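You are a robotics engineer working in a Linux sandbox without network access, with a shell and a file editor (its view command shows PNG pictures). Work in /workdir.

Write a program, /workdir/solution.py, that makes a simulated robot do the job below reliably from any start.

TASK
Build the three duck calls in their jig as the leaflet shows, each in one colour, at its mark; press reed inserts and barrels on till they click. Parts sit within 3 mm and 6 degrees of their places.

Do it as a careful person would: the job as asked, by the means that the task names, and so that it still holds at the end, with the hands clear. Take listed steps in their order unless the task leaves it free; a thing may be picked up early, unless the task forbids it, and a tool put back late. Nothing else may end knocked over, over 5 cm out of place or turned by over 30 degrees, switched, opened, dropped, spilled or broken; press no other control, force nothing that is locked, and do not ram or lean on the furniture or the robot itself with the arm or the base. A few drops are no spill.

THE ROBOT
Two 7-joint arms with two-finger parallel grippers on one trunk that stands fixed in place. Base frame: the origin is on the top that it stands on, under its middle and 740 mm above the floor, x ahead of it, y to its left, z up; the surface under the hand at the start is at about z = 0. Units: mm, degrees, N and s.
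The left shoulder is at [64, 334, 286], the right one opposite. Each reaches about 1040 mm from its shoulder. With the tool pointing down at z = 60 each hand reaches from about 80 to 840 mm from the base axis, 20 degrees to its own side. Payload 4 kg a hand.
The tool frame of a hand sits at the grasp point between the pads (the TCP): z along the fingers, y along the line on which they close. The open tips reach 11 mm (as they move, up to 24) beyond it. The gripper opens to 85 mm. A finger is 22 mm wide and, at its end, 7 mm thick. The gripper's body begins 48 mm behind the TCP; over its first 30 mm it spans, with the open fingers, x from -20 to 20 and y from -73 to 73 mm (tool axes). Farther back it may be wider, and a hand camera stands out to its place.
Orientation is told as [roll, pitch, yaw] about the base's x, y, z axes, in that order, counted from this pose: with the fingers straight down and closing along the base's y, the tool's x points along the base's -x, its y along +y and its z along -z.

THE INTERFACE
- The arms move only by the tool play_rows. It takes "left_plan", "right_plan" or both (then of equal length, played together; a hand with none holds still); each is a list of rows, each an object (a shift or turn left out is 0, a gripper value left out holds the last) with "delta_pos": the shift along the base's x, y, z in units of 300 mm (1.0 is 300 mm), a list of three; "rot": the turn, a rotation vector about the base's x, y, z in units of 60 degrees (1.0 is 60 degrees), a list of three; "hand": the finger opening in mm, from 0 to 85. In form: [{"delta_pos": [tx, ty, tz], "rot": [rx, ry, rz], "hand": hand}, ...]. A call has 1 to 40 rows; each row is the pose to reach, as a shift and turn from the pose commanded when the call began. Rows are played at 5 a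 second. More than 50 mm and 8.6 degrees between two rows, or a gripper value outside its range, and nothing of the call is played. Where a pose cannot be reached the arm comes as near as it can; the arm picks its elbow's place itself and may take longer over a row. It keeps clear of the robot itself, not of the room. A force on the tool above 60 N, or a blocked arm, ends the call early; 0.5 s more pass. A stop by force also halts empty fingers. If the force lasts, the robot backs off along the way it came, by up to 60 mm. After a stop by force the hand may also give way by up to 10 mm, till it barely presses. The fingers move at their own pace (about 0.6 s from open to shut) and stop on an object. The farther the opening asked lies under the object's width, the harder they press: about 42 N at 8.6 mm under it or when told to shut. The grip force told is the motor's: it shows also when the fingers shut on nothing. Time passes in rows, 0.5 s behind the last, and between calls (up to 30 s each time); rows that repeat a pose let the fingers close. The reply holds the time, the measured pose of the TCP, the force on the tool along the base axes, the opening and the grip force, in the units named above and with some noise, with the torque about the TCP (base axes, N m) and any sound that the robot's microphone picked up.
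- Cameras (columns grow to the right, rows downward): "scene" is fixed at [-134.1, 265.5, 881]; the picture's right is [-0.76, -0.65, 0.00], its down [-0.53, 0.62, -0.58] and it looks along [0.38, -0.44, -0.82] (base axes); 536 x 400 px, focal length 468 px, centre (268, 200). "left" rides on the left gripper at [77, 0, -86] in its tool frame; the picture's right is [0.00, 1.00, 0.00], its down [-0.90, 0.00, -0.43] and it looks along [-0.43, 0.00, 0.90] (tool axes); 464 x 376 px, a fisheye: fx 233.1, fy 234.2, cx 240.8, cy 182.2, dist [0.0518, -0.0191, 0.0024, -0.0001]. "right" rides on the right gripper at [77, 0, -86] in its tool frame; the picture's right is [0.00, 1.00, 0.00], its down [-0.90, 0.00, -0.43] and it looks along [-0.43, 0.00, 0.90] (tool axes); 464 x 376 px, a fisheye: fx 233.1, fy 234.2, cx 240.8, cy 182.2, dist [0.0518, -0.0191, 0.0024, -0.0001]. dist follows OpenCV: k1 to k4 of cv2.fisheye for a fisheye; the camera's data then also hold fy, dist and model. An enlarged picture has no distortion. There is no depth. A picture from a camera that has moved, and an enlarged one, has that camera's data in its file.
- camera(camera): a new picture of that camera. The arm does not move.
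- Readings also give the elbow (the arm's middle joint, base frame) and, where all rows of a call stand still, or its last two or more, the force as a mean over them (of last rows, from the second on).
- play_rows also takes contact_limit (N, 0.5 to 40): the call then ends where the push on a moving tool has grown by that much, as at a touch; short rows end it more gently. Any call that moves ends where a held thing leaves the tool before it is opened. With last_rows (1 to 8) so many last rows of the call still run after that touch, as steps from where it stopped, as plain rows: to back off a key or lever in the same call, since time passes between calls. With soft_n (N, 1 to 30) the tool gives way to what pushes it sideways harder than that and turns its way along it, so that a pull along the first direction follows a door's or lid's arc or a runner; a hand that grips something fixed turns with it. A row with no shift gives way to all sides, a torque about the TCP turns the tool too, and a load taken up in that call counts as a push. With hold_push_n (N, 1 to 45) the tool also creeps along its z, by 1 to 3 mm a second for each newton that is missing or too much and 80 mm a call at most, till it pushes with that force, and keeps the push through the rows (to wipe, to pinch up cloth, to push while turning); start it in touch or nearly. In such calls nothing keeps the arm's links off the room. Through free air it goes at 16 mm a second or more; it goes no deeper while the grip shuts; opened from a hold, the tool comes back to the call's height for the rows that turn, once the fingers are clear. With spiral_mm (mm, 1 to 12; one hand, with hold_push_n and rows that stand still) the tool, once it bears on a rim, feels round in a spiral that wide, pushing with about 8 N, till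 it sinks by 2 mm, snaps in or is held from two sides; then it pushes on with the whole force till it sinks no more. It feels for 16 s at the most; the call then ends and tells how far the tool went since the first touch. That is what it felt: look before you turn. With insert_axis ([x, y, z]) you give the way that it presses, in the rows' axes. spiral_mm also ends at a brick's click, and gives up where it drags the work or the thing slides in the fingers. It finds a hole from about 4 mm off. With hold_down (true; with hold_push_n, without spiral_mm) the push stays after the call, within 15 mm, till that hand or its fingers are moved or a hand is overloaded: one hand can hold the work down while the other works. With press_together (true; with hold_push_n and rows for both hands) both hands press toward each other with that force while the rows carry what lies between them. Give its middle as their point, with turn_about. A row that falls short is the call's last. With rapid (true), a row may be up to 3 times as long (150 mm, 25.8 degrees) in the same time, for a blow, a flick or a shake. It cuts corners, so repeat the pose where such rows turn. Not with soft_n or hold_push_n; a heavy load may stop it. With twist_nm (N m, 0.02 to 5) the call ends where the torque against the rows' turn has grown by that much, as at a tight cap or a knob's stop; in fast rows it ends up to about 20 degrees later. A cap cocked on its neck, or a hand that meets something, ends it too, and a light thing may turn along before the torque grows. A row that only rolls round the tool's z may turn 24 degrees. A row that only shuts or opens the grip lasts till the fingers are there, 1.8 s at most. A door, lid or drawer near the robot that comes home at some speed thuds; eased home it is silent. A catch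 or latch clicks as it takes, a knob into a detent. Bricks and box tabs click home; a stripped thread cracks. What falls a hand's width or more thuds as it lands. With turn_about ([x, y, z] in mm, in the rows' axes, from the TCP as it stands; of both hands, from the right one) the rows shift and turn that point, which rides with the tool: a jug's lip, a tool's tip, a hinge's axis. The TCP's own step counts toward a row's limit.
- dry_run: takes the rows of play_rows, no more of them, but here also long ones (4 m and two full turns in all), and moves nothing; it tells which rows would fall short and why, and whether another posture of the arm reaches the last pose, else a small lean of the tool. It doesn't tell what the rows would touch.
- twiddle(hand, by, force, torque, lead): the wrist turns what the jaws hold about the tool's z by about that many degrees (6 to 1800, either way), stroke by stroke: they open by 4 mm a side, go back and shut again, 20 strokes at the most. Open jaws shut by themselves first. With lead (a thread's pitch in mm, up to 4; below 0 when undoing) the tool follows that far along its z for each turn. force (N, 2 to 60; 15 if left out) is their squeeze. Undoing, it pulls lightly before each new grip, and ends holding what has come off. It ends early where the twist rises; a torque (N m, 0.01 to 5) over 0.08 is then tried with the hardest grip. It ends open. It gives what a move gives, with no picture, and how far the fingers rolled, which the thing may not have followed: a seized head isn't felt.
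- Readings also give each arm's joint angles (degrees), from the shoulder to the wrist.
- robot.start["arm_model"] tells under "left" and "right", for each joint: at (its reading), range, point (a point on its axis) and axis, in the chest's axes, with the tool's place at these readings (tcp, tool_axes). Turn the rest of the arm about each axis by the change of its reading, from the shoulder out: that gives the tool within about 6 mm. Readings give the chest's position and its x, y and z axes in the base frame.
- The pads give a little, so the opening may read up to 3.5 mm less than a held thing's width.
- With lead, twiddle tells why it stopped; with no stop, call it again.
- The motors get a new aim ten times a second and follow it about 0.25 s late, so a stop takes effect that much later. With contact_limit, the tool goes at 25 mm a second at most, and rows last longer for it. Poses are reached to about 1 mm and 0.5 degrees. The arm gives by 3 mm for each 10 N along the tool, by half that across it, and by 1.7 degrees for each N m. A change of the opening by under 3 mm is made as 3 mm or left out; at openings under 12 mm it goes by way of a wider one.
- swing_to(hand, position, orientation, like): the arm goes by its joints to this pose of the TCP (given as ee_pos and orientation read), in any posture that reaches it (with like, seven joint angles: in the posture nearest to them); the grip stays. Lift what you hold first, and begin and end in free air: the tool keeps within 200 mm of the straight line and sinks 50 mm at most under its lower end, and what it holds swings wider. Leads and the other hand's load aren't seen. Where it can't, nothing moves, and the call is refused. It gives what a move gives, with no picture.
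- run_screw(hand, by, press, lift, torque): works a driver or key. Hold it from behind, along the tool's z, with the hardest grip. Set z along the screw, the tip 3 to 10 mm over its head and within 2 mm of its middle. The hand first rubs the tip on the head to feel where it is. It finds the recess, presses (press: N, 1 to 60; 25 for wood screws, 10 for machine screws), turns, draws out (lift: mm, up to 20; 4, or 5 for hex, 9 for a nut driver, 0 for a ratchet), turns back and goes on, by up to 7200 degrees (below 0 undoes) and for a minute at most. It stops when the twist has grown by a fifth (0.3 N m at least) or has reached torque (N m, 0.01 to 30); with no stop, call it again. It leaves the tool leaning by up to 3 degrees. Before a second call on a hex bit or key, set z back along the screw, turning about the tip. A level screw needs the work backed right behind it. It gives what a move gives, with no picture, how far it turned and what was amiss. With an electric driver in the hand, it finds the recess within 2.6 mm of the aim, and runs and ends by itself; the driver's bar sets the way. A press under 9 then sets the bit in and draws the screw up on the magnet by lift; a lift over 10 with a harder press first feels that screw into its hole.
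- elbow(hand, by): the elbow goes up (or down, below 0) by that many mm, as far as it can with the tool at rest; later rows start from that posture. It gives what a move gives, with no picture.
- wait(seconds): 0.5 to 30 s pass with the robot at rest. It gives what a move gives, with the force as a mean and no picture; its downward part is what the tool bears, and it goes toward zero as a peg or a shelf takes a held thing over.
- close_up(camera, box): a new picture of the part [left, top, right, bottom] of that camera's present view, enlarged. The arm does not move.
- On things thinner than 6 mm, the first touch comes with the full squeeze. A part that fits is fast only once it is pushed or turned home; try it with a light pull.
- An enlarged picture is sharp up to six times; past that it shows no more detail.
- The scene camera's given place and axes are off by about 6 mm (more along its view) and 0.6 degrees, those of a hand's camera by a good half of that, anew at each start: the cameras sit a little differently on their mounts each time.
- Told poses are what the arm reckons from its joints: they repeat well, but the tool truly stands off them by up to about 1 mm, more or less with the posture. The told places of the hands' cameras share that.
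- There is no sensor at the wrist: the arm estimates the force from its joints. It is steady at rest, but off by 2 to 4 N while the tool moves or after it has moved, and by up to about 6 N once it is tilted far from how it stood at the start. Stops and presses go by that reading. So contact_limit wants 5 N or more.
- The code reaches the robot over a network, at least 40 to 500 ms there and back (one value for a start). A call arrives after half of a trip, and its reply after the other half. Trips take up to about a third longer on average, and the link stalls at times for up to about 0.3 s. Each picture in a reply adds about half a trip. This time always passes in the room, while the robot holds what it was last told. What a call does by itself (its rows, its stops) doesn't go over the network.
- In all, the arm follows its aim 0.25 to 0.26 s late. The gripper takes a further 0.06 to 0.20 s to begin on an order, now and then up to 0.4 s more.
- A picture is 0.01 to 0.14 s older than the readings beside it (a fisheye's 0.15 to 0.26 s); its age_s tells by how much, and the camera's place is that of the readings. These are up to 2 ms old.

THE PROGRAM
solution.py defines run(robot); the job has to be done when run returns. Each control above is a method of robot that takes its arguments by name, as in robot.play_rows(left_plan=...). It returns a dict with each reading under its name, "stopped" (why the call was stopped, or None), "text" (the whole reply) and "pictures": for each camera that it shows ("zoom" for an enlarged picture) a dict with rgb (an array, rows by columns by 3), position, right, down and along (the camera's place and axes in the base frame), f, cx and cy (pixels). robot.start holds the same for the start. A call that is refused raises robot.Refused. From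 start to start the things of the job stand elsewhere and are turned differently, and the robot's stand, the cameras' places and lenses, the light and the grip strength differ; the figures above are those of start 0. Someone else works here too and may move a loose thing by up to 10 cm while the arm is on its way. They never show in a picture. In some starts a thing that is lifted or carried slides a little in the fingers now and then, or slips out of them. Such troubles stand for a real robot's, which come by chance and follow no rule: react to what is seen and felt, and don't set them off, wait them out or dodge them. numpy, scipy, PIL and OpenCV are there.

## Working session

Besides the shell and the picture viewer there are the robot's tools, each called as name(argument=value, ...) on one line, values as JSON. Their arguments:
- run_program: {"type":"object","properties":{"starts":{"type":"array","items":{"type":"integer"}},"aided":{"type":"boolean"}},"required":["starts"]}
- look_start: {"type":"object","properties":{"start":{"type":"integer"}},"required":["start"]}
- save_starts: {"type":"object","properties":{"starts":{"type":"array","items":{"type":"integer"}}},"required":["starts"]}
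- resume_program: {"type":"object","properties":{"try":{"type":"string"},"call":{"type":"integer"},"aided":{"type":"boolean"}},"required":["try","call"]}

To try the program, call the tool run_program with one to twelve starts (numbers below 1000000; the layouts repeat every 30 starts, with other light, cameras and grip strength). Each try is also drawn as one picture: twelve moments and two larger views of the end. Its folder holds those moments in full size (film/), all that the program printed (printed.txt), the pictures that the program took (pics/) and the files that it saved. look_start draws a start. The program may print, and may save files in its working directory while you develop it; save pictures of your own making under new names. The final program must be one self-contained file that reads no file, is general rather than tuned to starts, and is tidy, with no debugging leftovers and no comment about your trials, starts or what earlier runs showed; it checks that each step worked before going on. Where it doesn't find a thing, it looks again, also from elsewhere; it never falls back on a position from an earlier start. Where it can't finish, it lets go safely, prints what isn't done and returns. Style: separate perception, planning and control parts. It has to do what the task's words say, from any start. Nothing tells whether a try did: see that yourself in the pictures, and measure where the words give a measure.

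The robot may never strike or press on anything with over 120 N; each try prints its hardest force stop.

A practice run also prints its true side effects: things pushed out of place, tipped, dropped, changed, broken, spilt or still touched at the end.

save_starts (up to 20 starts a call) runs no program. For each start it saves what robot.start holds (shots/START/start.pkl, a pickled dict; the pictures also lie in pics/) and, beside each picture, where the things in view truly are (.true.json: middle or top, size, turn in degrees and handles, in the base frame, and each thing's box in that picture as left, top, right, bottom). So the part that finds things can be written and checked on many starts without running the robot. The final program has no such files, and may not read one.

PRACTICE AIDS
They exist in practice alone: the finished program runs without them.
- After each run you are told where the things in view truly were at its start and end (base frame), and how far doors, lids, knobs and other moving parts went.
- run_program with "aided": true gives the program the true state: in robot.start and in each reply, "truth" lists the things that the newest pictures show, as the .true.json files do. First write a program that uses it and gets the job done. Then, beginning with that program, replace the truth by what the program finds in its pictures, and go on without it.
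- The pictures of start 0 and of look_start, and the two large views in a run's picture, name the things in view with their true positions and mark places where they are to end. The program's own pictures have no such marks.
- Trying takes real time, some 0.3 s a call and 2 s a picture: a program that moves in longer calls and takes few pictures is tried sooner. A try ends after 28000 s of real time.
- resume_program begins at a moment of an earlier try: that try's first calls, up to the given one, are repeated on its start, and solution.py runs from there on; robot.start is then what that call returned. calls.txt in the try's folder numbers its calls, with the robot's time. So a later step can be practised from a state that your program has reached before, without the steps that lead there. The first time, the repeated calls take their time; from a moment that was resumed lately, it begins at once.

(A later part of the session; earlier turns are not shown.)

```bash
cd /workdir; ls; wc -l src/*.py; cat src/build.sh; cat src/a_geometry.py src/b_robot.py
```

```text
__pycache__
dev
pics
runs
shots
solution.py
src
start0
view
  122 src/a_geometry.py
  141 src/b_robot.py
  263 src/c_things.py
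  656 src/d_perception.py
  232 src/e_planning.py
  117 src/f_hand.py
  456 src/g_job.py
 1987 total
cd /workdir/src; cat [a-g]_*.py ../dev/footer.py > ../solution.py; echo "$1" >> ../solution.py; python3 -m py_compile ../solution.py; python3 -m pyflakes ../solution.py 2>/dev/null | head
"""Build three duck calls in their jig: bells, brass bands, reed inserts, barrels.

Lengths are in mm, angles in degrees and forces in N. A pose is a 4 x 4 matrix in the base frame;
most helpers also take stacks of them.
"""
import copy
import itertools
from dataclasses import dataclass, replace

import cv2
import numpy as np
from scipy.optimize import least_squares
from scipy.spatial.transform import Rotation

# ======================================================================================
# Geometry
# ======================================================================================

X, Y, Z = np.eye(3)
DOWN = np.diag([-1.0, 1.0, -1.0, 1.0])


def unit(v):
    return v / (np.linalg.norm(v, axis=-1, keepdims=True) + 1e-12)


def wrap(degrees):
    return (np.asarray(degrees) + 180.0) % 360.0 - 180.0


def heading(v):
    return np.degrees(np.arctan2(v[..., 1], v[..., 0]))


def angle_between(a, b):
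    return np.degrees(np.arccos(np.clip((unit(a) * unit(b)).sum(-1), -1, 1)))


def shift(v):
    v = np.asarray(v, float)
    pose = np.tile(np.eye(4), v.shape[:-1] + (1, 1))
    pose[..., :3, 3] = v
    return pose


def turn(axis, degrees):
    a = np.radians(np.asarray(degrees, float))[..., None, None]
    k = np.zeros((4, 4))
    k[:3, :3] = np.cross(np.eye(3), axis)
    return np.eye(4) + np.sin(a) * k + (1 - np.cos(a)) * (k @ k)


def twist(rotvec):
    rotvec = np.asarray(rotvec, float)
    pose = shift(np.zeros_like(rotvec))
    pose[..., :3, :3] = Rotation.from_rotvec(rotvec.reshape(-1, 3), degrees=True).as_matrix().reshape(rotvec.shape + (3,))
    return pose


def rotvec_between(a, b):
    """The turn about the base's axes that takes the axes of pose a to those of pose b."""
    delta = b[..., :3, :3] @ np.swapaxes(a[..., :3, :3], -1, -2)
    return Rotation.from_matrix(delta.reshape(-1, 3, 3)).as_rotvec(degrees=True).reshape(delta.shape[:-1])


def inverse(pose):
    return np.linalg.inv(pose)


def origin(pose):
    return pose[..., :3, 3]


def axis_of(pose):
    return pose[..., :3, 2]


def placed(pose, points):
    return points @ np.swapaxes(pose[..., :3, :3], -1, -2) + pose[..., None, :3, 3]


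def local(pose, points):
    return (points - origin(pose)) @ pose[:3, :3]


def moved_to(pose, position):
    pose = pose.copy()
    pose[..., :3, 3] = position
    return pose


def at_height(pose, z):
    return shift((z - origin(pose)[..., 2])[..., None] * Z) @ pose


def blend(a, b, t):
    return moved_to(twist(t * rotvec_between(a, b)) @ a, (1 - t) * origin(a) + t * origin(b))


def tool_pose(position, roll=0.0, pitch=0.0, yaw=0.0):
    return shift(position) @ turn(Z, yaw) @ turn(Y, pitch) @ turn(X, roll) @ DOWN


def tool_angles(pose):
    return Rotation.from_matrix((pose @ DOWN)[:3, :3]).as_euler("xyz", degrees=True)


def box_distance(points, low, high):
    gap = np.maximum(np.asarray(low) - points, points - np.asarray(high))
    return np.linalg.norm(np.maximum(gap, 0), axis=-1) + np.minimum(gap.max(-1), 0)


def cylinder_distance(points, radius, length):
    across = np.hypot(points[..., 0], points[..., 1]) - radius
    along = np.maximum(-points[..., 2], points[..., 2] - length)
    return np.hypot(np.maximum(across, 0), np.maximum(along, 0)) + np.minimum(np.maximum(across, along), 0)


def rod_distance(points, start, end, radius):
    start, span = np.asarray(start, float), np.subtract(end, start)
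    t = np.clip((points - start) @ span / (span @ span), 0, 1)
    return np.linalg.norm(points - start - t[..., None] * span, axis=-1) - radius


# ======================================================================================
# Models: the robot
# ======================================================================================

SIDES = ("left", "right")
PAD_HALF_WIDTH = 11.0
MAST = (((0, 0, -50), (0, 0, 10), 50), ((0, 0, 0), (0, 0, 110), 32), ((-100, 0, 108), (50, 0, 108), 38),
        ((0, 0, 120), (-160, 0, 720), 22), ((-160, 0, 720), (-110, 0, 840), 70))
BEHIND_FINGERS = np.array([
    (0, -16, -70, 23), (0, 16, -70, 23), (0, 0, -110, 42), (0, 0, -150, 42), (0, 0, -190, 42),
    (0, 0, -230, 44), (0, 0, -270, 50), (77, 0, -103, 22), (52, 0, -118, 12), (-42, 0, -107, 24),
    (56, -30, -156, 23), (56, 0, -156, 23), (56, 30, -156, 23)], float)


def fingertip(opening):
    """How far beyond the TCP the fingers end."""
    swing = np.arcsin((opening / 2 - 4.8) / 57.1)
    return 23.7 - 52.3 * (1 - np.cos(swing))


def hand_spheres(opening):
    """The hand as spheres (x, y, z, radius) in the tool frame."""
    tip, half = fingertip(opening), opening / 2
    finger = [(x, half + 3.5, tip - back, 4) for x in (-7, 0, 7) for back in (4, 13, 22, 31)]
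    finger += [(0, half + 7, tip - back, 6.5) for back in (17, 28)]
    knuckle = np.array([0, half + 11, tip - 48, 14])
    crank = np.array([0, 47 + 0.07 * opening, -58 - 0.26 * opening, 15])
    finger = np.vstack([finger, knuckle, (knuckle + crank) / 2, crank, (0, half / 2 + 10, -52, 19)])
    return np.vstack([finger, finger * (1, -1, 1, 1), BEHIND_FINGERS])


def rod_spheres(rods):
    """Centres and radii of spheres along rods (start, end, radius)."""
    rows = [(*np.add(start, t * np.subtract(end, start)), radius) for start, end, radius in rods
            for t in np.linspace(0, 1, int(1.5 * np.linalg.norm(np.subtract(end, start)) / radius) + 2)]
    return np.array(rows)[:, :3], np.array(rows)[:, 3]


class ArmModel:
    """Kinematics of one arm, for stacks of postures."""

    def __init__(self, side, start):
        told = start["arm_model"][side]
        self.side = side
        self.outward = 1.0 if side == "left" else -1.0
        self.limits = np.array(told["range"], float)
        self.points = np.array(told["point"], float) + start["chest position"]
        self.axes = unit(np.array(told["axis"], float))
        self.tool = shift(np.add(told["tcp"], start["chest position"]))
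        self.tool[:3, :3] = Rotation.from_matrix(np.transpose(told["tool_axes"])).as_matrix()
        self.points, self.axes, self.tool = self.chain(-np.array(told["at"], float))
        self.shoulder = self.points[1]
        self.upper, self.fore, self.hand = np.diff([*self.points[[1, 3, 5], 2], self.tool[2, 3]])

    def chain(self, q):
        """The joints' points and axes, and the tool's pose."""
        pose = np.tile(np.eye(4), q.shape[:-1] + (1, 1))
        points, axes = [], []
        for i, (point, axis) in enumerate(zip(self.points, self.axes)):
            points.append(pose[..., :3, :3] @ point + origin(pose))
            axes.append(pose[..., :3, :3] @ axis)
            joint = turn(axis, q[..., i])
            joint[..., :3, 3] = point - joint[..., :3, :3] @ point
            pose = pose @ joint
        return np.stack(points, -2), np.stack(axes, -2), pose @ self.tool

    def pose(self, q):
        return self.chain(q)[2]

    def wrist(self, pose):
        """From the shoulder to the wrist."""
        return origin(pose) - self.hand * axis_of(pose) - self.shoulder

    def raised(self, pose, z):
        """The pose at another height, drawn towards the shoulder where the arm would be nearly stretched."""
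        pose = at_height(pose, z)
        out, up = self.wrist(pose) * (1, 1, 0), self.wrist(pose)[..., 2]
        excess = np.linalg.norm(out, axis=-1) - np.sqrt(np.maximum((0.91 * (self.upper + self.fore)) ** 2 - up ** 2, 0))
        return shift(-np.maximum(excess, 0)[..., None] * unit(out)) @ pose

    def follow(self, q, goal, rounds=2):
        """The smallest change of the joints that brings the tool to a nearby goal, as rows do it."""
        for _ in range(rounds):
            points, axes, pose = self.chain(q)
            columns = np.concatenate([np.cross(axes, origin(pose)[..., None, :] - points) / 1000, axes], -1)
            error = np.concatenate([(origin(goal) - origin(pose)) / 1000, np.radians(rotvec_between(pose, goal))], -1)
            gram = np.swapaxes(columns, -1, -2) @ columns + 1e-4 * np.eye(6)
            q = q + np.degrees(columns @ np.linalg.solve(gram, error[..., None]))[..., 0]
        return q

    def track(self, q, path):
        """The postures along paths (paths, steps, 4, 4) that begin at the postures q."""
        postures = []
        for step in range(path.shape[1]):
            q = self.follow(q, path[:, step])
            postures.append(q)
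        return np.stack(postures, 1)

    def solve(self, goal, swivel):
        """The elbow-up posture that reaches each goal with the elbow swung aside by swivel."""
        upper, fore, wrist = self.upper, self.fore, self.wrist(goal)
        reach = np.clip(np.linalg.norm(wrist, axis=-1, keepdims=True), upper - fore + 1, upper + fore - 1)
        ahead = unit(wrist)
        aside = unit(np.cross(Z, ahead))
        along = (upper ** 2 - fore ** 2 + reach ** 2) / (2 * reach)
        angle = np.radians(swivel)[..., None]
        raised = np.cos(angle) * np.cross(ahead, aside) + np.sin(angle) * aside
        elbow = along * ahead + np.sqrt(upper ** 2 - along ** 2) * raised
        frame, q = np.tile(np.eye(4), goal.shape[:-2] + (1, 1)), []
        for link, near in ((elbow, heading(wrist)), (wrist - elbow, None), (axis_of(goal), None)):
            link = np.einsum("...ji,...j->...i", frame[..., :3, :3], link)
            spin, bend = heading(link), angle_between(link, Z)
            if near is not None:
                back = np.abs(wrap(spin - near)) > 100
                spin, bend = wrap(spin + 180 * back), np.where(back, -bend, bend)
            frame = frame @ turn(Z, spin) @ turn(Y, bend)
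            q += [spin, bend]
        q.append(heading((inverse(frame) @ goal @ inverse(self.tool))[..., :3, 0]))
        q = np.stack(q, -1) * np.sign(self.axes.sum(1))
        return wrap(self.follow(q, goal, rounds=3))

    def slack(self, q):
        """Degrees left before the nearest joint limit."""
        return np.minimum(q - self.limits[:, 0], self.limits[:, 1] - q).min(-1)

    def link_spheres(self, q):
        """Centres and radii of spheres that cover the upper arm and the forearm."""
        points = self.chain(q)[0]
        shoulder, elbow, wrist = (points[..., i, None, :] for i in (1, 3, 5))
        upper = shoulder + np.linspace(0, 1, 8)[:, None] * (elbow - shoulder)
        fore = elbow + np.linspace(0, 1, 7)[1:, None] * (wrist - elbow)
        return np.concatenate([upper, fore], -2), np.array([72, 62, 54, 52, 52, 54, 60, 68, 56, 50, 48, 48, 52, 58.0])

    def rods(self, q):
        """The whole arm as rods (start, end, radius), its fixed foot first."""
        points, _, pose = self.chain(q)
        foot = self.points[0] * (1, 1, 0)
        return [(foot, foot + self.shoulder[2] * Z, 50), (points[1] - 10 * Z, points[1] + 10 * Z, 70),
                (points[1], points[3], 62), (points[3], points[5], 60), (points[5], origin(pose) - 60 * axis_of(pose), 90)]
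```

```bash
cd /workdir; cat src/c_things.py
```

```text
# ======================================================================================
# Models: the things of the job
# ======================================================================================

COLOURS = ("orange", "green", "white")


def circle(centre, radius, count=40):
    """Points and tangents of a level circle."""
    a = np.linspace(0, 2 * np.pi, count, endpoint=False)
    return centre + radius * np.c_[np.cos(a), np.sin(a), 0 * a], np.c_[-np.sin(a), np.cos(a), 0 * a]


def segment(start, end, count):
    """Points and tangents of a straight edge, without its very ends."""
    start, span = np.asarray(start, float), np.subtract(end, start)
    return start + np.linspace(0.08, 0.92, count)[:, None] * span, np.tile(unit(span), (count, 1))


def rectangle(low, high, z, spacing):
    corners = np.array([(low[0], low[1], z), (high[0], low[1], z), (high[0], high[1], z), (low[0], high[1], z)])
    return [segment(a, b, int(np.linalg.norm(b - a) / spacing) + 2) for a, b in zip(corners, np.roll(corners, -1, 0))]


def joined(edges):
    return tuple(np.vstack(part) for part in zip(*edges))


def lattice(xs, ys, zs):
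    return np.stack(np.meshgrid(xs, ys, zs, indexing="ij"), -1).reshape(-1, 3).astype(float)


class Lathe:
    """A body that is round about its z axis, from an outline of (radius, z).

    rims are its sharp circles, cores are circles that show its colour from any side, and
    its sides are round up to round_to.
    """

    def __init__(self, outline, rims, cores, round_to=np.inf):
        self.radii, self.heights = np.array(outline, float).T
        self.radius, self.length = self.radii.max(), self.heights.max()
        self.middle = self.length / 2 * Z
        self.corners = lattice(*[(-self.radius, self.radius)] * 2, (0, self.length))
        self.hull = np.vstack([circle(z * Z, r, 12)[0] for r, z in outline])
        self.rims = joined([circle(z * Z, r) for r, z in rims])
        self.core = np.vstack([circle(z * Z, r, 8)[0] for r, z in cores])
        self.patches = {"own": np.vstack([circle(z * Z, self.radius_at(z), 10)[0] for _, z in cores])}
        z = np.arange(0.75, min(self.length, round_to), 1.0)
        r, slope = self.radius_at(z), (self.radius_at(z + 0.3) - self.radius_at(z - 0.3)) / 0.6
        self.sides = np.c_[r, z, slope][np.abs(slope) < 0.6].T

    def radius_at(self, z):
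        return np.interp(z, self.heights, self.radii)

    def distance(self, points):
        return cylinder_distance(points, self.radius, self.length)

    def depth(self, points):
        """Roughly how far the points lie inside the body."""
        z = points[..., 2]
        return np.minimum(self.radius_at(z) - np.hypot(points[..., 0], points[..., 1]), np.minimum(z, self.length - z))

    def edges(self, eye):
        """Points and tangents of the rims, and of the sides where the eye's rays graze them."""
        r, z, slope = self.sides
        cosine = (r + slope * (eye[2] - z)) / (np.hypot(eye[0], eye[1]) + 1e-6)
        r, z, slope, cosine = (v[np.abs(cosine) < 0.9] for v in (r, z, slope, cosine))
        edges = [self.rims]
        for sign in (-1, 1):
            a = np.arctan2(eye[1], eye[0]) + sign * np.arccos(cosine)
            radial = np.c_[np.cos(a), np.sin(a), 0 * a]
            edges.append((r[:, None] * radial + z[:, None] * Z, unit(slope[:, None] * radial + Z)))
        return joined(edges)

    def surround(self, poses, eye, margin=3.5):
        """For each pose, four groups of points that are seen just outside the body."""
        axis = axis_of(poses)
        sight = unit(eye - placed(poses, self.middle[None])[:, 0])
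        side = unit(np.cross(axis, sight) + 1e-6 * poses[:, :3, 0])
        onward, front = np.cross(sight, side), np.cross(side, axis)
        front = front * np.where((front * onward).sum(-1, keepdims=True) < 0, -1, 1)
        t, a = np.linspace(0, 1, 5)[:, None, None], np.radians(np.linspace(30, 150, 5))[:, None, None]
        groups = [t * self.length * axis + sign * (self.radius + margin) * side for sign in (-1, 1)]
        groups += [z * axis + np.cos(a) * (self.radius + margin) * side + sign * np.sin(a) * (self.radius * front + margin * onward)
                   for z, sign in ((0, -1), (self.length, 1))]
        return origin(poses)[:, None, None] + np.moveaxis(np.array(groups), 2, 0)


class ReedInsert(Lathe):
    """A round stem and collar under a half-round tone board. The reed and the cork face -x."""
    CORK = ((-5.5, -5, 28), (-1.4, 5, 42))

    def __init__(self):
        super().__init__(outline=[(4.7, 0), (6.2, 2.5), (6.2, 22), (8, 22), (8, 28), (7.4, 28), (7.4, 60), (5, 70)],
                         rims=[(4.7, 0), (8, 22), (8, 28)], cores=[(3.5, 4), (3.5, 11), (3.5, 18), (5, 25), (3, 40), (3, 56)], round_to=60)
        arc, tangents = (v[:12] @ turn(Z, 82.5)[:3, :3] * (4.3, 5, 1) for v in circle(0, 1, 24))
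        lines = [(arc + (1.6, 0, 70), unit(tangents)), segment((1.6, -5, 70), (1.6, 5, 70), 14), segment((-1, -6, 68), (-1, 6, 68), 20),
                 *rectangle(*self.CORK, 42, 1), segment((-5.5, -5, 28), (-5.5, 5, 28), 8)]
        for side in (-1, 1):
            lines += [segment((0, 7.4 * side, 28), (0, 7.4 * side, 60), 16), segment((0, 7.4 * side, 60), (1.6, 5 * side, 70), 10),
                      segment((-5.5, 5 * side, 28), (-5.5, 5 * side, 42), 10), segment((-1, 6 * side, 42), (-1, 6 * side, 68), 16)]
        self.lines = joined(lines)
        a, z = np.meshgrid(np.radians(np.linspace(-70, 70, 5)), (32, 38, 44, 50, 56))
        self.patches = {
            "own": np.c_[7.4 * np.cos(a.ravel()), 7.4 * np.sin(a.ravel()), z.ravel()],
            "reed": lattice((-1,), (-3.5, 0, 3.5), (47, 52, 57, 62)),
            "cork": np.vstack([lattice((-5.5,), (-3, 0, 3), (32, 36, 40)), lattice((-3.5,), (-3, 0, 3), (42,)),
                               lattice((-3.5,), (-5, 5), (32, 36, 40))])}

    def depth(self, points):
        board = np.minimum(super().depth(points), np.maximum(points[..., 0], 28 - points[..., 2]))
        return np.maximum(board, -box_distance(points, *self.CORK))

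    def edges(self, eye):
        points, tangents = super().edges(eye)
        round_side = (points[:, 2] <= 28) | (points[:, 0] > 1)
        return joined([(points[round_side], tangents[round_side]), self.lines])


class Box:
    def __init__(self, low, high):
        self.low, self.high = np.array(low, float), np.array(high, float)
        self.corners = lattice(*zip(low, high))
        self.hull = lattice(*np.linspace(low, high, 8).T)
        self.middle = (self.low + self.high) / 2

    def distance(self, points):
        return box_distance(points, self.low, self.high)

    def depth(self, points):
        return np.minimum(points - self.low, self.high - points).min(-1)


class Slab(Box):
    """A box with points of its colour, groups of points around it, and the lines on its top."""

    def __init__(self, low, high, core, around, lines=()):
        super().__init__(low, high)
        self.core, self.around, self.lines = core, np.array(around, float), list(lines)
        self.middle = core.mean(0)

    def edges(self, eye):
        """The lines on its top, and the top's borders where they stand against the table."""
        borders = [(p, t) for p, t in rectangle(self.low, self.high, self.high[2], 6) if np.cross(t[0], Z) @ (eye - p[0]) < 0]
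        return joined(self.lines + borders)

    def surround(self, poses, _eye):
        return placed(poses, self.around.reshape(-1, 3)).reshape(len(poses), *self.around.shape)


class Leaflet(Box):
    """The standing leaflet, in the frame of its leaning front page, with four stretches of its border."""
    STANCE = turn(Y, 27.5)

    def __init__(self):
        super().__init__((0, -210, 0), (90, 210, 299))
        self.page = lattice((0,), np.linspace(-200, 200, 9), (10, 80, 150, 220, 285))
        half = np.linspace(0, 190, 6)
        self.inside = np.array([stretch for side in (-1, 1) for stretch in (
            lattice((0,), side * half, (7,)), lattice((0,), (side * 203,), np.linspace(7, 150, 6)))])
        self.outside = np.array([stretch for side in (-1, 1) for stretch in (
            lattice((-8,), side * half, (-4,)), lattice((-14, 0), (side * 222,), (0, 15, 30)))])

    def edges(self, _eye):
        return joined([segment((0, -210, 1), (0, 210, 1), 60), *(segment((0, y, 0), (0, y, 299), 30) for y in (-210, 210))])


class FingerFaces(Box):
    """The faces of the shut fingers that the hand's camera sees, in the tool frame."""

    def __init__(self):
        super().__init__((10, -6.5, -12.8), (11, 6.5, 21.2))

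    def edges(self, _eye):
        return joined([line for side in (-1, 1) for line in (
            segment((11, 6.5 * side, 21), (11, 6.5 * side, 12), 20), segment((11, 6.5 * side, 21.2), (11, 1.5 * side, 21.2), 20),
            segment((11, 6.5 * side, 12), (11, 6.5 * side, -12), 10), segment((11, 6.5 * side, -12.8), (11, 1.5 * side, -12.8), 10))])


def frame_around(low, high, z):
    return [segment(p[0], p[-1], 6)[0] for p, _ in rectangle(low, high, z, 50)]


@dataclass(frozen=True)
class Kind:
    """One sort of part. Heights are those of its foot, the end that points down in the call."""
    name: str
    shape: Lathe
    grip_floor: float    # the pads stay at least this far from its foot
    grip_width: float
    opening: float       # of the fingers on the way to it and away from it
    entry: float         # height at which it first meets the jig or the call
    home: float          # height at which it ends
    lying: tuple         # on its side: the height of its middle, and its axis' angle from upright
    ledges: tuple = ()   # heights at which it can come to rest on the way down
    tight: float = 0.0   # the last stretch of its way, where it has to be pressed till it clicks
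    keyed: bool = False  # it has to face one way

    @property
    def clicks(self):
        return self.tight > 0


BELL = Kind("bell", Lathe(
    outline=[(15.6, 0), (15.8, 2), (15.8, 16), (13.9, 22), (12.6, 28), (13, 34), (15, 40), (16, 47), (16, 48), (13, 48),
             (13, 55), (9.8, 55), (9.8, 72), (8.7, 74)],
    rims=[(15.6, 0), (16, 48), (13, 55), (8.7, 74), (7, 74)],
    cores=[(12, 5), (9, 18), (9, 32), (12, 44), (6.5, 58), (6, 69)]),
    grip_floor=58.4, grip_width=19.4, opening=44, entry=22, home=8, lying=(15.9, 90), ledges=(8, 22))
BAND = Kind("band", Lathe(
    outline=[(15.8, 0), (15.8, 14)], rims=[(15.8, 0), (15.8, 14), (14.2, 14)], cores=[(15, 3), (15, 7), (15, 11)]),
    grip_floor=2.4, grip_width=31.4, opening=54, entry=82, home=56, lying=(15.8, 90), ledges=(56, 63, 82))
INSERT = Kind("insert", ReedInsert(), grip_floor=23.5, grip_width=15.5, opening=26, entry=82, home=60, lying=(7.6, 93),
              ledges=(82,), tight=11, keyed=True)
BARREL = Kind("barrel", Lathe(
    outline=[(12.7, 0), (13.5, 0.7), (13.4, 7.5), (16, 7.5), (16.5, 14), (16.7, 20), (16.8, 26), (16.7, 32), (16.3, 38),
             (15.9, 44), (15.1, 50), (14.4, 56), (13.8, 62), (13.4, 67), (13.9, 71), (15.4, 75), (15.9, 79), (15.4, 82), (14.3, 85)],
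    rims=[(13, 0), (16, 7.5), (14.3, 85)],
    cores=[(10, 4), (13, 14), (13, 28), (12, 44), (10, 62), (12, 80)]),
    grip_floor=17, grip_width=33.3, opening=55, entry=131, home=62.5, lying=(16.3, 92), tight=15)
KINDS = (BELL, BAND, INSERT, BARREL)

SOCKETS = (85.0, 0.0, -85.0)
MARK = Box((-44, -17, 21), (-28, 17, 22))
MARKS = np.array([lattice((-40, -32), (y - 12, y, y + 12), (22,)) for y in SOCKETS])
JIG = Slab((-49.6, -134.6, 0), (33.6, 134.6, 22),
           core=lattice((-42, -20, 5, 26), (-127, -55, -30, 30, 55, 127), (22,)), around=frame_around((-66, -150), (50, 150), 11),
           lines=[line for y in SOCKETS for line in (circle((0, y, 22), 16.4, 48), *rectangle((-44, y - 17), (-28, y + 17), 22, 3))])
SLOTS = (-48.0, 0.0, 48.0)
SLOT_FLOOR = 4.0
COLLAR = np.vstack([circle(19 * Z, 4, 8)[0], circle(24 * Z, 5.5, 8)[0]])  # of an insert, just above its slot
BLOCK = Slab((-22.5, -75, 0), (22.5, 75, 20),
             core=lattice((-17, 0, 17), (-70, -24, 24, 70), (20,)), around=frame_around((-28, -80), (28, 80), 20))
FINGER_FACES = FingerFaces()
LEAFLET = Leaflet()


@dataclass(eq=False)
class Thing:
    name: str
    shape: object
    pose: np.ndarray
    kind: Kind = None
    colour: str = None
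    berth: float = 0.0     # room to keep around it
    pressed: bool = False  # it has clicked, or has been pressed as hard as it may be

    def at(self, pose):
        return replace(self, pose=pose)

    @property
    def upright(self):
        return axis_of(self.pose)[2] > 0.7

    @property
    def middle(self):
        return placed(self.pose, self.shape.middle[None])[0]

    def distance(self, points):
        return self.shape.distance(local(self.pose, points)) - self.berth
```

```bash
cd /workdir; cat src/d_perception.py | sed -n 1,340p
```

```text
# ======================================================================================
# Perception
# ======================================================================================

SURE = 0.9     # score of a fit that shows a part beyond doubt
LIKELY = 0.65  # score that is enough where the part is expected


def log_colour(rgb):
    """Redness, yellowness and brightness, as logarithms."""
    red, green, blue = np.log(rgb + 6.0).transpose(2, 0, 1)
    return np.dstack([red - green, green - blue, 0.3 * red + 0.6 * green + 0.1 * blue])


def over(value, threshold, softness):
    return np.clip(0.5 + (value - threshold) / (2 * softness), 0, 1)


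def tint_map(image, tint):
    """How well each pixel of a levelled image matches a tint, from 0 to 1."""
    red, yellow, bright = image.transpose(2, 0, 1)
    if tint == "green":
        return over(0.4 * np.minimum(yellow, 0.3) - red, 0.29, 0.08)
    if tint == "orange":
        return over(red - 0.12 * np.minimum(yellow, 1.2), 0.13, 0.06)
    if tint == "white":
        return over(-red, 0.11, 0.04) * over(red, -0.34, 0.06) * over(-yellow, 0.14, 0.06) * over(bright, -1.4, 0.2)
    if tint == "brass":
        return over(yellow, 0.36, 0.2) * over(red, -0.12, 0.06) * over(-red, -0.26, 0.06)
    if tint == "reed":
        return over(red, -0.22, 0.05) * over(-red, -0.06, 0.05) * over(-yellow, -0.12, 0.08)
    if tint == "cork":
        return over(red, -0.02, 0.06) * over(yellow, 0.15, 0.12)
    if tint == "pale":
        return over(-red, 0.05, 0.03) * over(red, -0.16, 0.03) * over(yellow, -0.18, 0.05) * over(bright, 0.0, 0.08)
    if tint == "dark":
        return over(-bright, 0.28, 0.15) * over(red, -0.14, 0.08)
    return np.maximum.reduce([tint_map(image, colour) for colour in COLOURS])


class Camera:
    """A hand's camera: where it sits, and how the table looks to it."""

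    def __init__(self, side, start):
        self.lens = start["pictures"][side]
        tool = tool_pose(start[f"{side}_ee_pos"], *start[f"{side}_orientation"])
        self.mount = inverse(tool) @ self.told_pose(self.lens)
        self.correction = np.eye(4)
        self.table = None

    @staticmethod
    def told_pose(picture):
        pose = shift(picture["position"])
        pose[:3, :3] = Rotation.from_matrix(np.transpose([picture[k] for k in ("right", "down", "along")])).as_matrix()
        return pose

    def box(self, tool, points, border=6):
        """A square part of the fisheye picture that holds the points."""
        x, y, z = local(tool @ self.mount @ self.correction, points).T
        r = np.hypot(x, y) + 1e-9
        angle = np.arctan2(r, z)
        angle = angle * np.polyval([*self.lens["dist"][::-1], 1], angle ** 2)
        pixels = np.c_[self.lens["cx"] + self.lens["f"] * angle * x / r, self.lens["cy"] + self.lens["fy"] * angle * y / r]
        size = np.array(self.lens["rgb"].shape[1::-1])
        half = np.clip(np.ptp(pixels, axis=0).max() / 2 + border, 40, 150)
        centre = np.clip((pixels.min(0) + pixels.max(0)) / 2, half, size - half)
        return np.r_[centre - half, centre + half]

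    def learn_table(self, pictures):
        """The commonest hue in pictures from high up is the table's."""
        hues = np.vstack([log_colour(cv2.resize(p["rgb"], (58, 58), interpolation=cv2.INTER_AREA).astype(np.float32))
                          .reshape(-1, 3)[:, :2] for p in pictures])
        counts, *bins = np.histogram2d(*hues.T, bins=(np.arange(0.1, 0.8, 0.02), np.arange(0.1, 1.2, 0.03)))
        peak = np.unravel_index(cv2.GaussianBlur(counts, (0, 0), 1.5).argmax(), counts.shape)
        hue = np.array([edges[i] for edges, i in zip(bins, peak)])
        for _ in range(3):
            hue = np.median(hues[(np.abs(hues - hue) < (0.08, 0.14)).all(1)], axis=0)
        self.table = hue

    def levelled(self, picture):
        """The picture in log colours relative to the table, whatever its exposure."""
        image = log_colour(cv2.GaussianBlur(picture["rgb"].astype(np.float32), (0, 0), 0.8))
        image[..., :2] -= self.table
        table = (np.abs(image[..., :2]) < (0.06, 0.12)).all(-1)
        image[..., 2] -= np.percentile(image[..., 2][table] if table.mean() > 0.04 else image[..., 2], 65)
        return image


class View:
    """One or more enlarged pictures from one place, joined into one image."""

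    def __init__(self, camera, pictures, robot_spheres):
        self.camera, self.robot_spheres = camera, robot_spheres
        self.told = camera.told_pose(pictures[0])
        self.focal = float(np.median([p["f"] for p in pictures])) * (1 if len(pictures) == 1 else 0.8)
        scales = [self.focal / p["f"] for p in pictures]
        lows = np.array([(-p["cx"] * k, -p["cy"] * k) for p, k in zip(pictures, scales)])
        highs = lows + [np.multiply(p["rgb"].shape[1::-1], k) for p, k in zip(pictures, scales)]
        self.centre = -lows.min(0) - 0.5
        self.size = tuple(int(v) for v in np.round(highs.max(0) - lows.min(0)))
        self.image = np.zeros((*self.size[::-1], 3), np.float32)
        self.filled = np.zeros(self.size[::-1], np.uint8)
        for picture, k, low in sorted(zip(pictures, scales, lows - lows.min(0)), key=lambda item: -item[1]):
            warp = np.c_[k * np.eye(2), low + (k - 1) / 2]
            inside = cv2.warpAffine(np.ones(picture["rgb"].shape[:2], np.uint8), warp, self.size, flags=cv2.INTER_NEAREST)
            tile = cv2.warpAffine(camera.levelled(picture), warp, self.size, borderMode=cv2.BORDER_REPLICATE)
            self.image[inside > 0], self.filled = tile[inside > 0], self.filled | inside
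        self.maps = {}

    @property
    def pose(self):
        return self.told @ self.camera.correction

    def unmasked(self):
        """The same view, for things that the robot doesn't hide."""
        view = copy.copy(self)
        view.robot_spheres = np.zeros((0, 3)), np.zeros(0)
        return view

    def without(self, things):
        """The same view, blank wherever it shows the robot or one of the things."""
        view = copy.copy(self)
        view.filled, view.maps = self.filled.copy(), {}
        centres, radii = self.robot_spheres
        balls = centres[:, None] + radii[:, None, None] * unit(lattice(*[(-1, 0, 1)] * 3))
        for points in [*balls, *(placed(thing.pose, thing.shape.hull) for thing in things)]:
            points = points[local(self.pose, points)[:, 2] > 30]
            if len(points):
                outline = cv2.convexHull(np.rint(self.project(points)).astype(np.int32))
                cv2.fillConvexPoly(view.filled, outline, 0)
                cv2.polylines(view.filled, [outline], True, 0, 7)
        return view

    def project(self, points, pose=None):
        seen = local(self.pose if pose is None else pose, points)
        return self.centre + self.focal * seen[..., :2] / np.maximum(seen[..., 2:], 1.0)

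    def read(self, image, pixels):
        """The image's values at the pixels, zero outside."""
        column, row = np.moveaxis(np.clip(np.rint(pixels), -1, self.size).astype(int), -1, 0)
        inside = (column >= 0) & (row >= 0) & (column < self.size[0]) & (row < self.size[1])
        return image[row * inside, column * inside] * inside

    def tint(self, name):
        if name not in self.maps:
            self.maps[name] = (255 * tint_map(self.image, name)).astype(np.uint8) * self.filled
        return self.maps[name]

    def hidden(self, points, things, margin, steps=30):
        """Which points are hidden by the robot, or by the things grown by the margin."""
        rays = origin(self.pose) - points
        reach = np.linalg.norm(rays, axis=-1) - 30
        rays = unit(rays)
        centres, radii = self.robot_spheres
        along = rays @ centres.T - (rays * points).sum(-1)[:, None]
        squared = (centres ** 2).sum(-1) - 2 * points @ centres.T + (points ** 2).sum(-1)[:, None]
        nearest = np.clip(along, 0, reach[:, None])
        hidden = (squared - 2 * nearest * along + nearest ** 2 < (radii + 3) ** 2).any(1)
        for thing in things:
            size = np.linalg.norm(placed(thing.pose, thing.shape.corners) - thing.middle, axis=1).max() + margin
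            closest = ((thing.middle - points) * rays).sum(-1)
            near = np.flatnonzero(np.linalg.norm(np.cross(thing.middle - points, rays), axis=-1) < size)
            t = np.clip(closest[near, None] + np.linspace(-size, size, steps), 0, reach[near, None])
            march = local(thing.pose, points[near, None] + t[..., None] * rays[near, None])
            hidden[near] |= thing.shape.depth(march).max(1, initial=-np.inf) > -margin
        return hidden


def showing(views, tint, points, doubt=0.0):
    """The mean match of the tint over groups of points (..., points, 3), in all the views together.

    doubt is a number of further views that are taken to show nothing.
    """
    total = seen = 0.0
    for view in views:
        pixels = view.project(points)
        total, seen = total + view.read(view.tint(tint), pixels).mean(-1) / 255, seen + view.read(view.filled, pixels).mean(-1)
    return total / np.maximum(seen + doubt, 0.5)


def rate(views, shape, tint, poses):
    """For each pose, how well the shape shows there: its tint inside and not around it.

    Agreement of several views counts for more.
    """
    core = placed(poses, shape.core)
    total, weight = np.zeros(len(poses)), np.zeros(len(poses))
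    for view in views:
        seen = view.read(view.filled, view.project(core)).mean(1)
        index = np.flatnonzero(seen > 0.5)
        inside = view.read(view.tint(tint), view.project(core[index])).mean(1) / 255 / seen[index]
        pixels = view.project(shape.surround(poses[index], origin(view.pose)))
        around = (view.read(view.tint(tint), pixels) / 255 + 0.4 * (1 - view.read(view.filled, pixels))).mean(2)
        total[index] += seen[index] ** 3 * inside * (1 - (around.mean(1) + around.max(1)) / 2)
        weight[index] += seen[index] ** 3
    return total / (weight + (0.5 if len(views) > 1 else 0.01))


def best_apart(shape, poses, scores, keep, apart):
    """The indices of the best poses whose middles lie apart."""
    middles, scores, best = placed(poses, shape.middle[None])[:, 0], scores.copy(), []
    while len(best) < keep and scores.max(initial=0) > 0.05:
        best.append(scores.argmax())
        scores[np.linalg.norm(middles - middles[best[-1]], axis=1) < apart] = 0
    return best


def search(rating, shape, seeds, spread, keep=4):
    """The best distinct poses near the seeds, as (score, pose); spread is in mm and in degrees."""
    scores = np.concatenate([np.zeros(0), *(rating(seeds[i:i + 8000]) for i in range(0, len(seeds), 8000))])
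    best, random = seeds[best_apart(shape, seeds, scores, keep, 25)], np.random.default_rng(0)
    if not len(best):
        return []
    for scale in (1, 1, 0.6, 0.35, 0.2):
        steps = random.normal(size=(80, 3)) * scale
        steps[0] = 0
        pivot = shift(placed(best, shape.middle[None]))
        trials = pivot @ shift(steps * (spread[0], spread[0], 0)) @ turn(Z, steps[:, 2] * spread[1]) @ inverse(pivot) @ best[:, None]
        scores = rating(trials.reshape(-1, 4, 4)).reshape(len(best), -1)
        best, scores = trials[np.arange(len(best)), scores.argmax(1)], scores.max(1)
    return [(scores[i], best[i]) for i in best_apart(shape, best, scores, keep, 12)]


def seed_poses(views, shape, tint, stances, spots):
    """The stances, with the shape's middle over those spots at which some view shows the tint."""
    seeds = []
    for stance in stances:
        middle = placed(stance, shape.middle[None])[0]
        probes = spots[:, None] + placed(stance, shape.core[::len(shape.core) // 6 + 1]) - middle * (1, 1, 0)
        likely = np.zeros(len(spots), bool)
        for view in views:
            likely |= view.read(view.tint(tint), view.project(probes)).mean(1) > 110
        seeds.append(shift(spots[likely] - middle * (1, 1, 0)) @ stance)
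    return np.concatenate(seeds)


@dataclass
class Match:
    """Edges of a model (points, in its own frame) and where they were found in one view."""
    view: View
    points: np.ndarray
    pixels: np.ndarray
    normals: np.ndarray

    def errors(self, pose, camera=None):
        return ((self.view.project(placed(pose, self.points), camera) - self.pixels) * self.normals).sum(1)


def in_sight(view, thing, points, others):
    """Which points on a thing (in its own frame) are hidden neither by itself nor by anything else."""
    towards = unit(local(thing.pose, origin(view.pose)) - points)
    free = thing.shape.depth(points[:, None] + np.geomspace(0.5, 90, 40)[:, None] * towards[:, None]).max(1) < 0.25
    return free & ~view.hidden(placed(thing.pose, points), others, 1.5, 40)


def visible_edges(view, thing, others):
    """A match whose pixels are where the view should show the thing's edges."""
    points, tangents = thing.shape.edges(local(thing.pose, origin(view.pose)))
    pixels = view.project(placed(thing.pose, points))
    along = unit(view.project(placed(thing.pose, points + 0.1 * tangents)) - pixels)
    keep = np.all([view.read(view.filled, pixels + step) for step in ((5, 5), (-5, -5))], axis=0)
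    keep &= in_sight(view, thing, points, others)
    return Match(view, points[keep], pixels[keep], along[keep][:, ::-1] * (1, -1))


def edge_profiles(match, reach):
    """How sharply the image changes across each edge point, every half pixel out to the reach."""
    across = np.arange(-reach - 0.5, reach + 0.6, 0.5)[None, :, None] * match.normals[:, None]
    profile = 0
    for slide in (-1.5, 0, 1.5):
        where = (match.pixels[:, None] + slide * match.normals[:, None, ::-1] * (1, -1) + across).astype(np.float32)
        profile = profile + cv2.remap(match.view.image, where[..., 0], where[..., 1], cv2.INTER_LINEAR) / 3
    rgb = np.exp(profile @ ((0.7, -0.3, -0.3), (0.1, 0.1, -0.9), (1, 1, 1))) * (0.65, 0.6, 0.35)
    level = np.linalg.norm(rgb.mean(1, keepdims=True), axis=2)
    return np.linalg.norm(rgb[:, 2:] - rgb[:, :-2], axis=2) / (level + 0.08)


def found_edges(match, reach):
    """The match with its pixels moved to the sharpest edge within reach; points without one are left out."""
    sharpness = edge_profiles(match, reach)
    offsets = np.arange(-reach, reach + 0.1, 0.5)
    rows = np.arange(len(sharpness))
    peak = np.clip(np.argmax(sharpness * np.exp(-0.5 * (offsets / reach) ** 2), 1), 1, len(offsets) - 2)
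    before, top, after = (sharpness[rows, peak + i] for i in (-1, 0, 1))
    offset = offsets[peak] + 0.25 * (before - after) / np.minimum(before - 2 * top + after, -1e-6)
    keep = (top > 0.022) & (top >= before) & (top >= after)
    return Match(match.view, match.points[keep], (match.pixels + offset[:, None] * match.normals)[keep], match.normals[keep])


def fit(views, thing, spread, others=(), frame=None):
    """Move a thing till its edges lie on those in the views.

    spread tells how far it may be off: three shifts and three turns, in the frame (the base's axes
    at its middle, if none). Returns its pose, the share of its edges that were found, and the matches.
    """
    frame = shift(thing.middle) if frame is None else frame
    spread = np.asarray(spread, float)
    free = np.eye(6)[spread > 0] * spread
    random = np.random.default_rng(0)

    def pose_at(x):
        step = x @ free
        return frame @ shift(step[:3]) @ twist(step[3:]) @ inverse(frame) @ thing.pose

    def expected(x):
        trial = thing.at(pose_at(x))
        return [match for match in (visible_edges(view, trial, others) for view in views) if len(match.points) > 8]

    def errors(x, matches):
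        return np.concatenate([match.errors(pose_at(x)) for match in matches])

    x = np.zeros(len(free))
    for scale in (1.0, 0.3):
        matches = expected(x)
        if not matches:
            return thing.pose, 0.0, []
        slopes = np.array([errors(x + 0.05 * step, matches) for step in np.eye(len(x))]) / 0.05
        reach = int(np.clip(2.5 * scale * np.linalg.norm(slopes, axis=0).max(), 4, 70))
        sharpness = np.vstack([edge_profiles(match, reach) for match in matches])
        sharpness = sharpness / (sharpness + 0.07)
        elite, width = np.zeros((1, len(x))), scale
        for _ in range(5):
            trials = elite[random.integers(len(elite), size=1500)] + random.normal(size=(1500, len(x))) * width
            trials[:len(elite)] = elite
            blurred = cv2.GaussianBlur(sharpness, (0, 1), max(1.0, 0.25 * reach * width / scale))
            columns = np.clip(np.rint(2 * (trials @ slopes + reach)), 0, 4 * reach).astype(int)
            merit = blurred[np.arange(len(blurred)), columns].mean(1) - 0.002 * ((x + trials) ** 2).sum(1)
            elite, width = trials[np.argsort(-merit)[:40]], width * 0.5
        x = x + elite[0]
    for reach in (3, 2):
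        wanted = expected(x)
        matches = [found_edges(match, reach) for match in wanted]
        if sum(len(match.points) for match in matches) < 12:
            return thing.pose, 0.0, []
        x = least_squares(lambda x: np.r_[errors(x, matches), np.repeat(x * 0.35, 16)], x, loss="soft_l1", f_scale=0.5, max_nfev=8).x
    return pose_at(x), (np.abs(errors(x, matches)) < 1).sum() / sum(len(match.points) for match in wanted), matches
```

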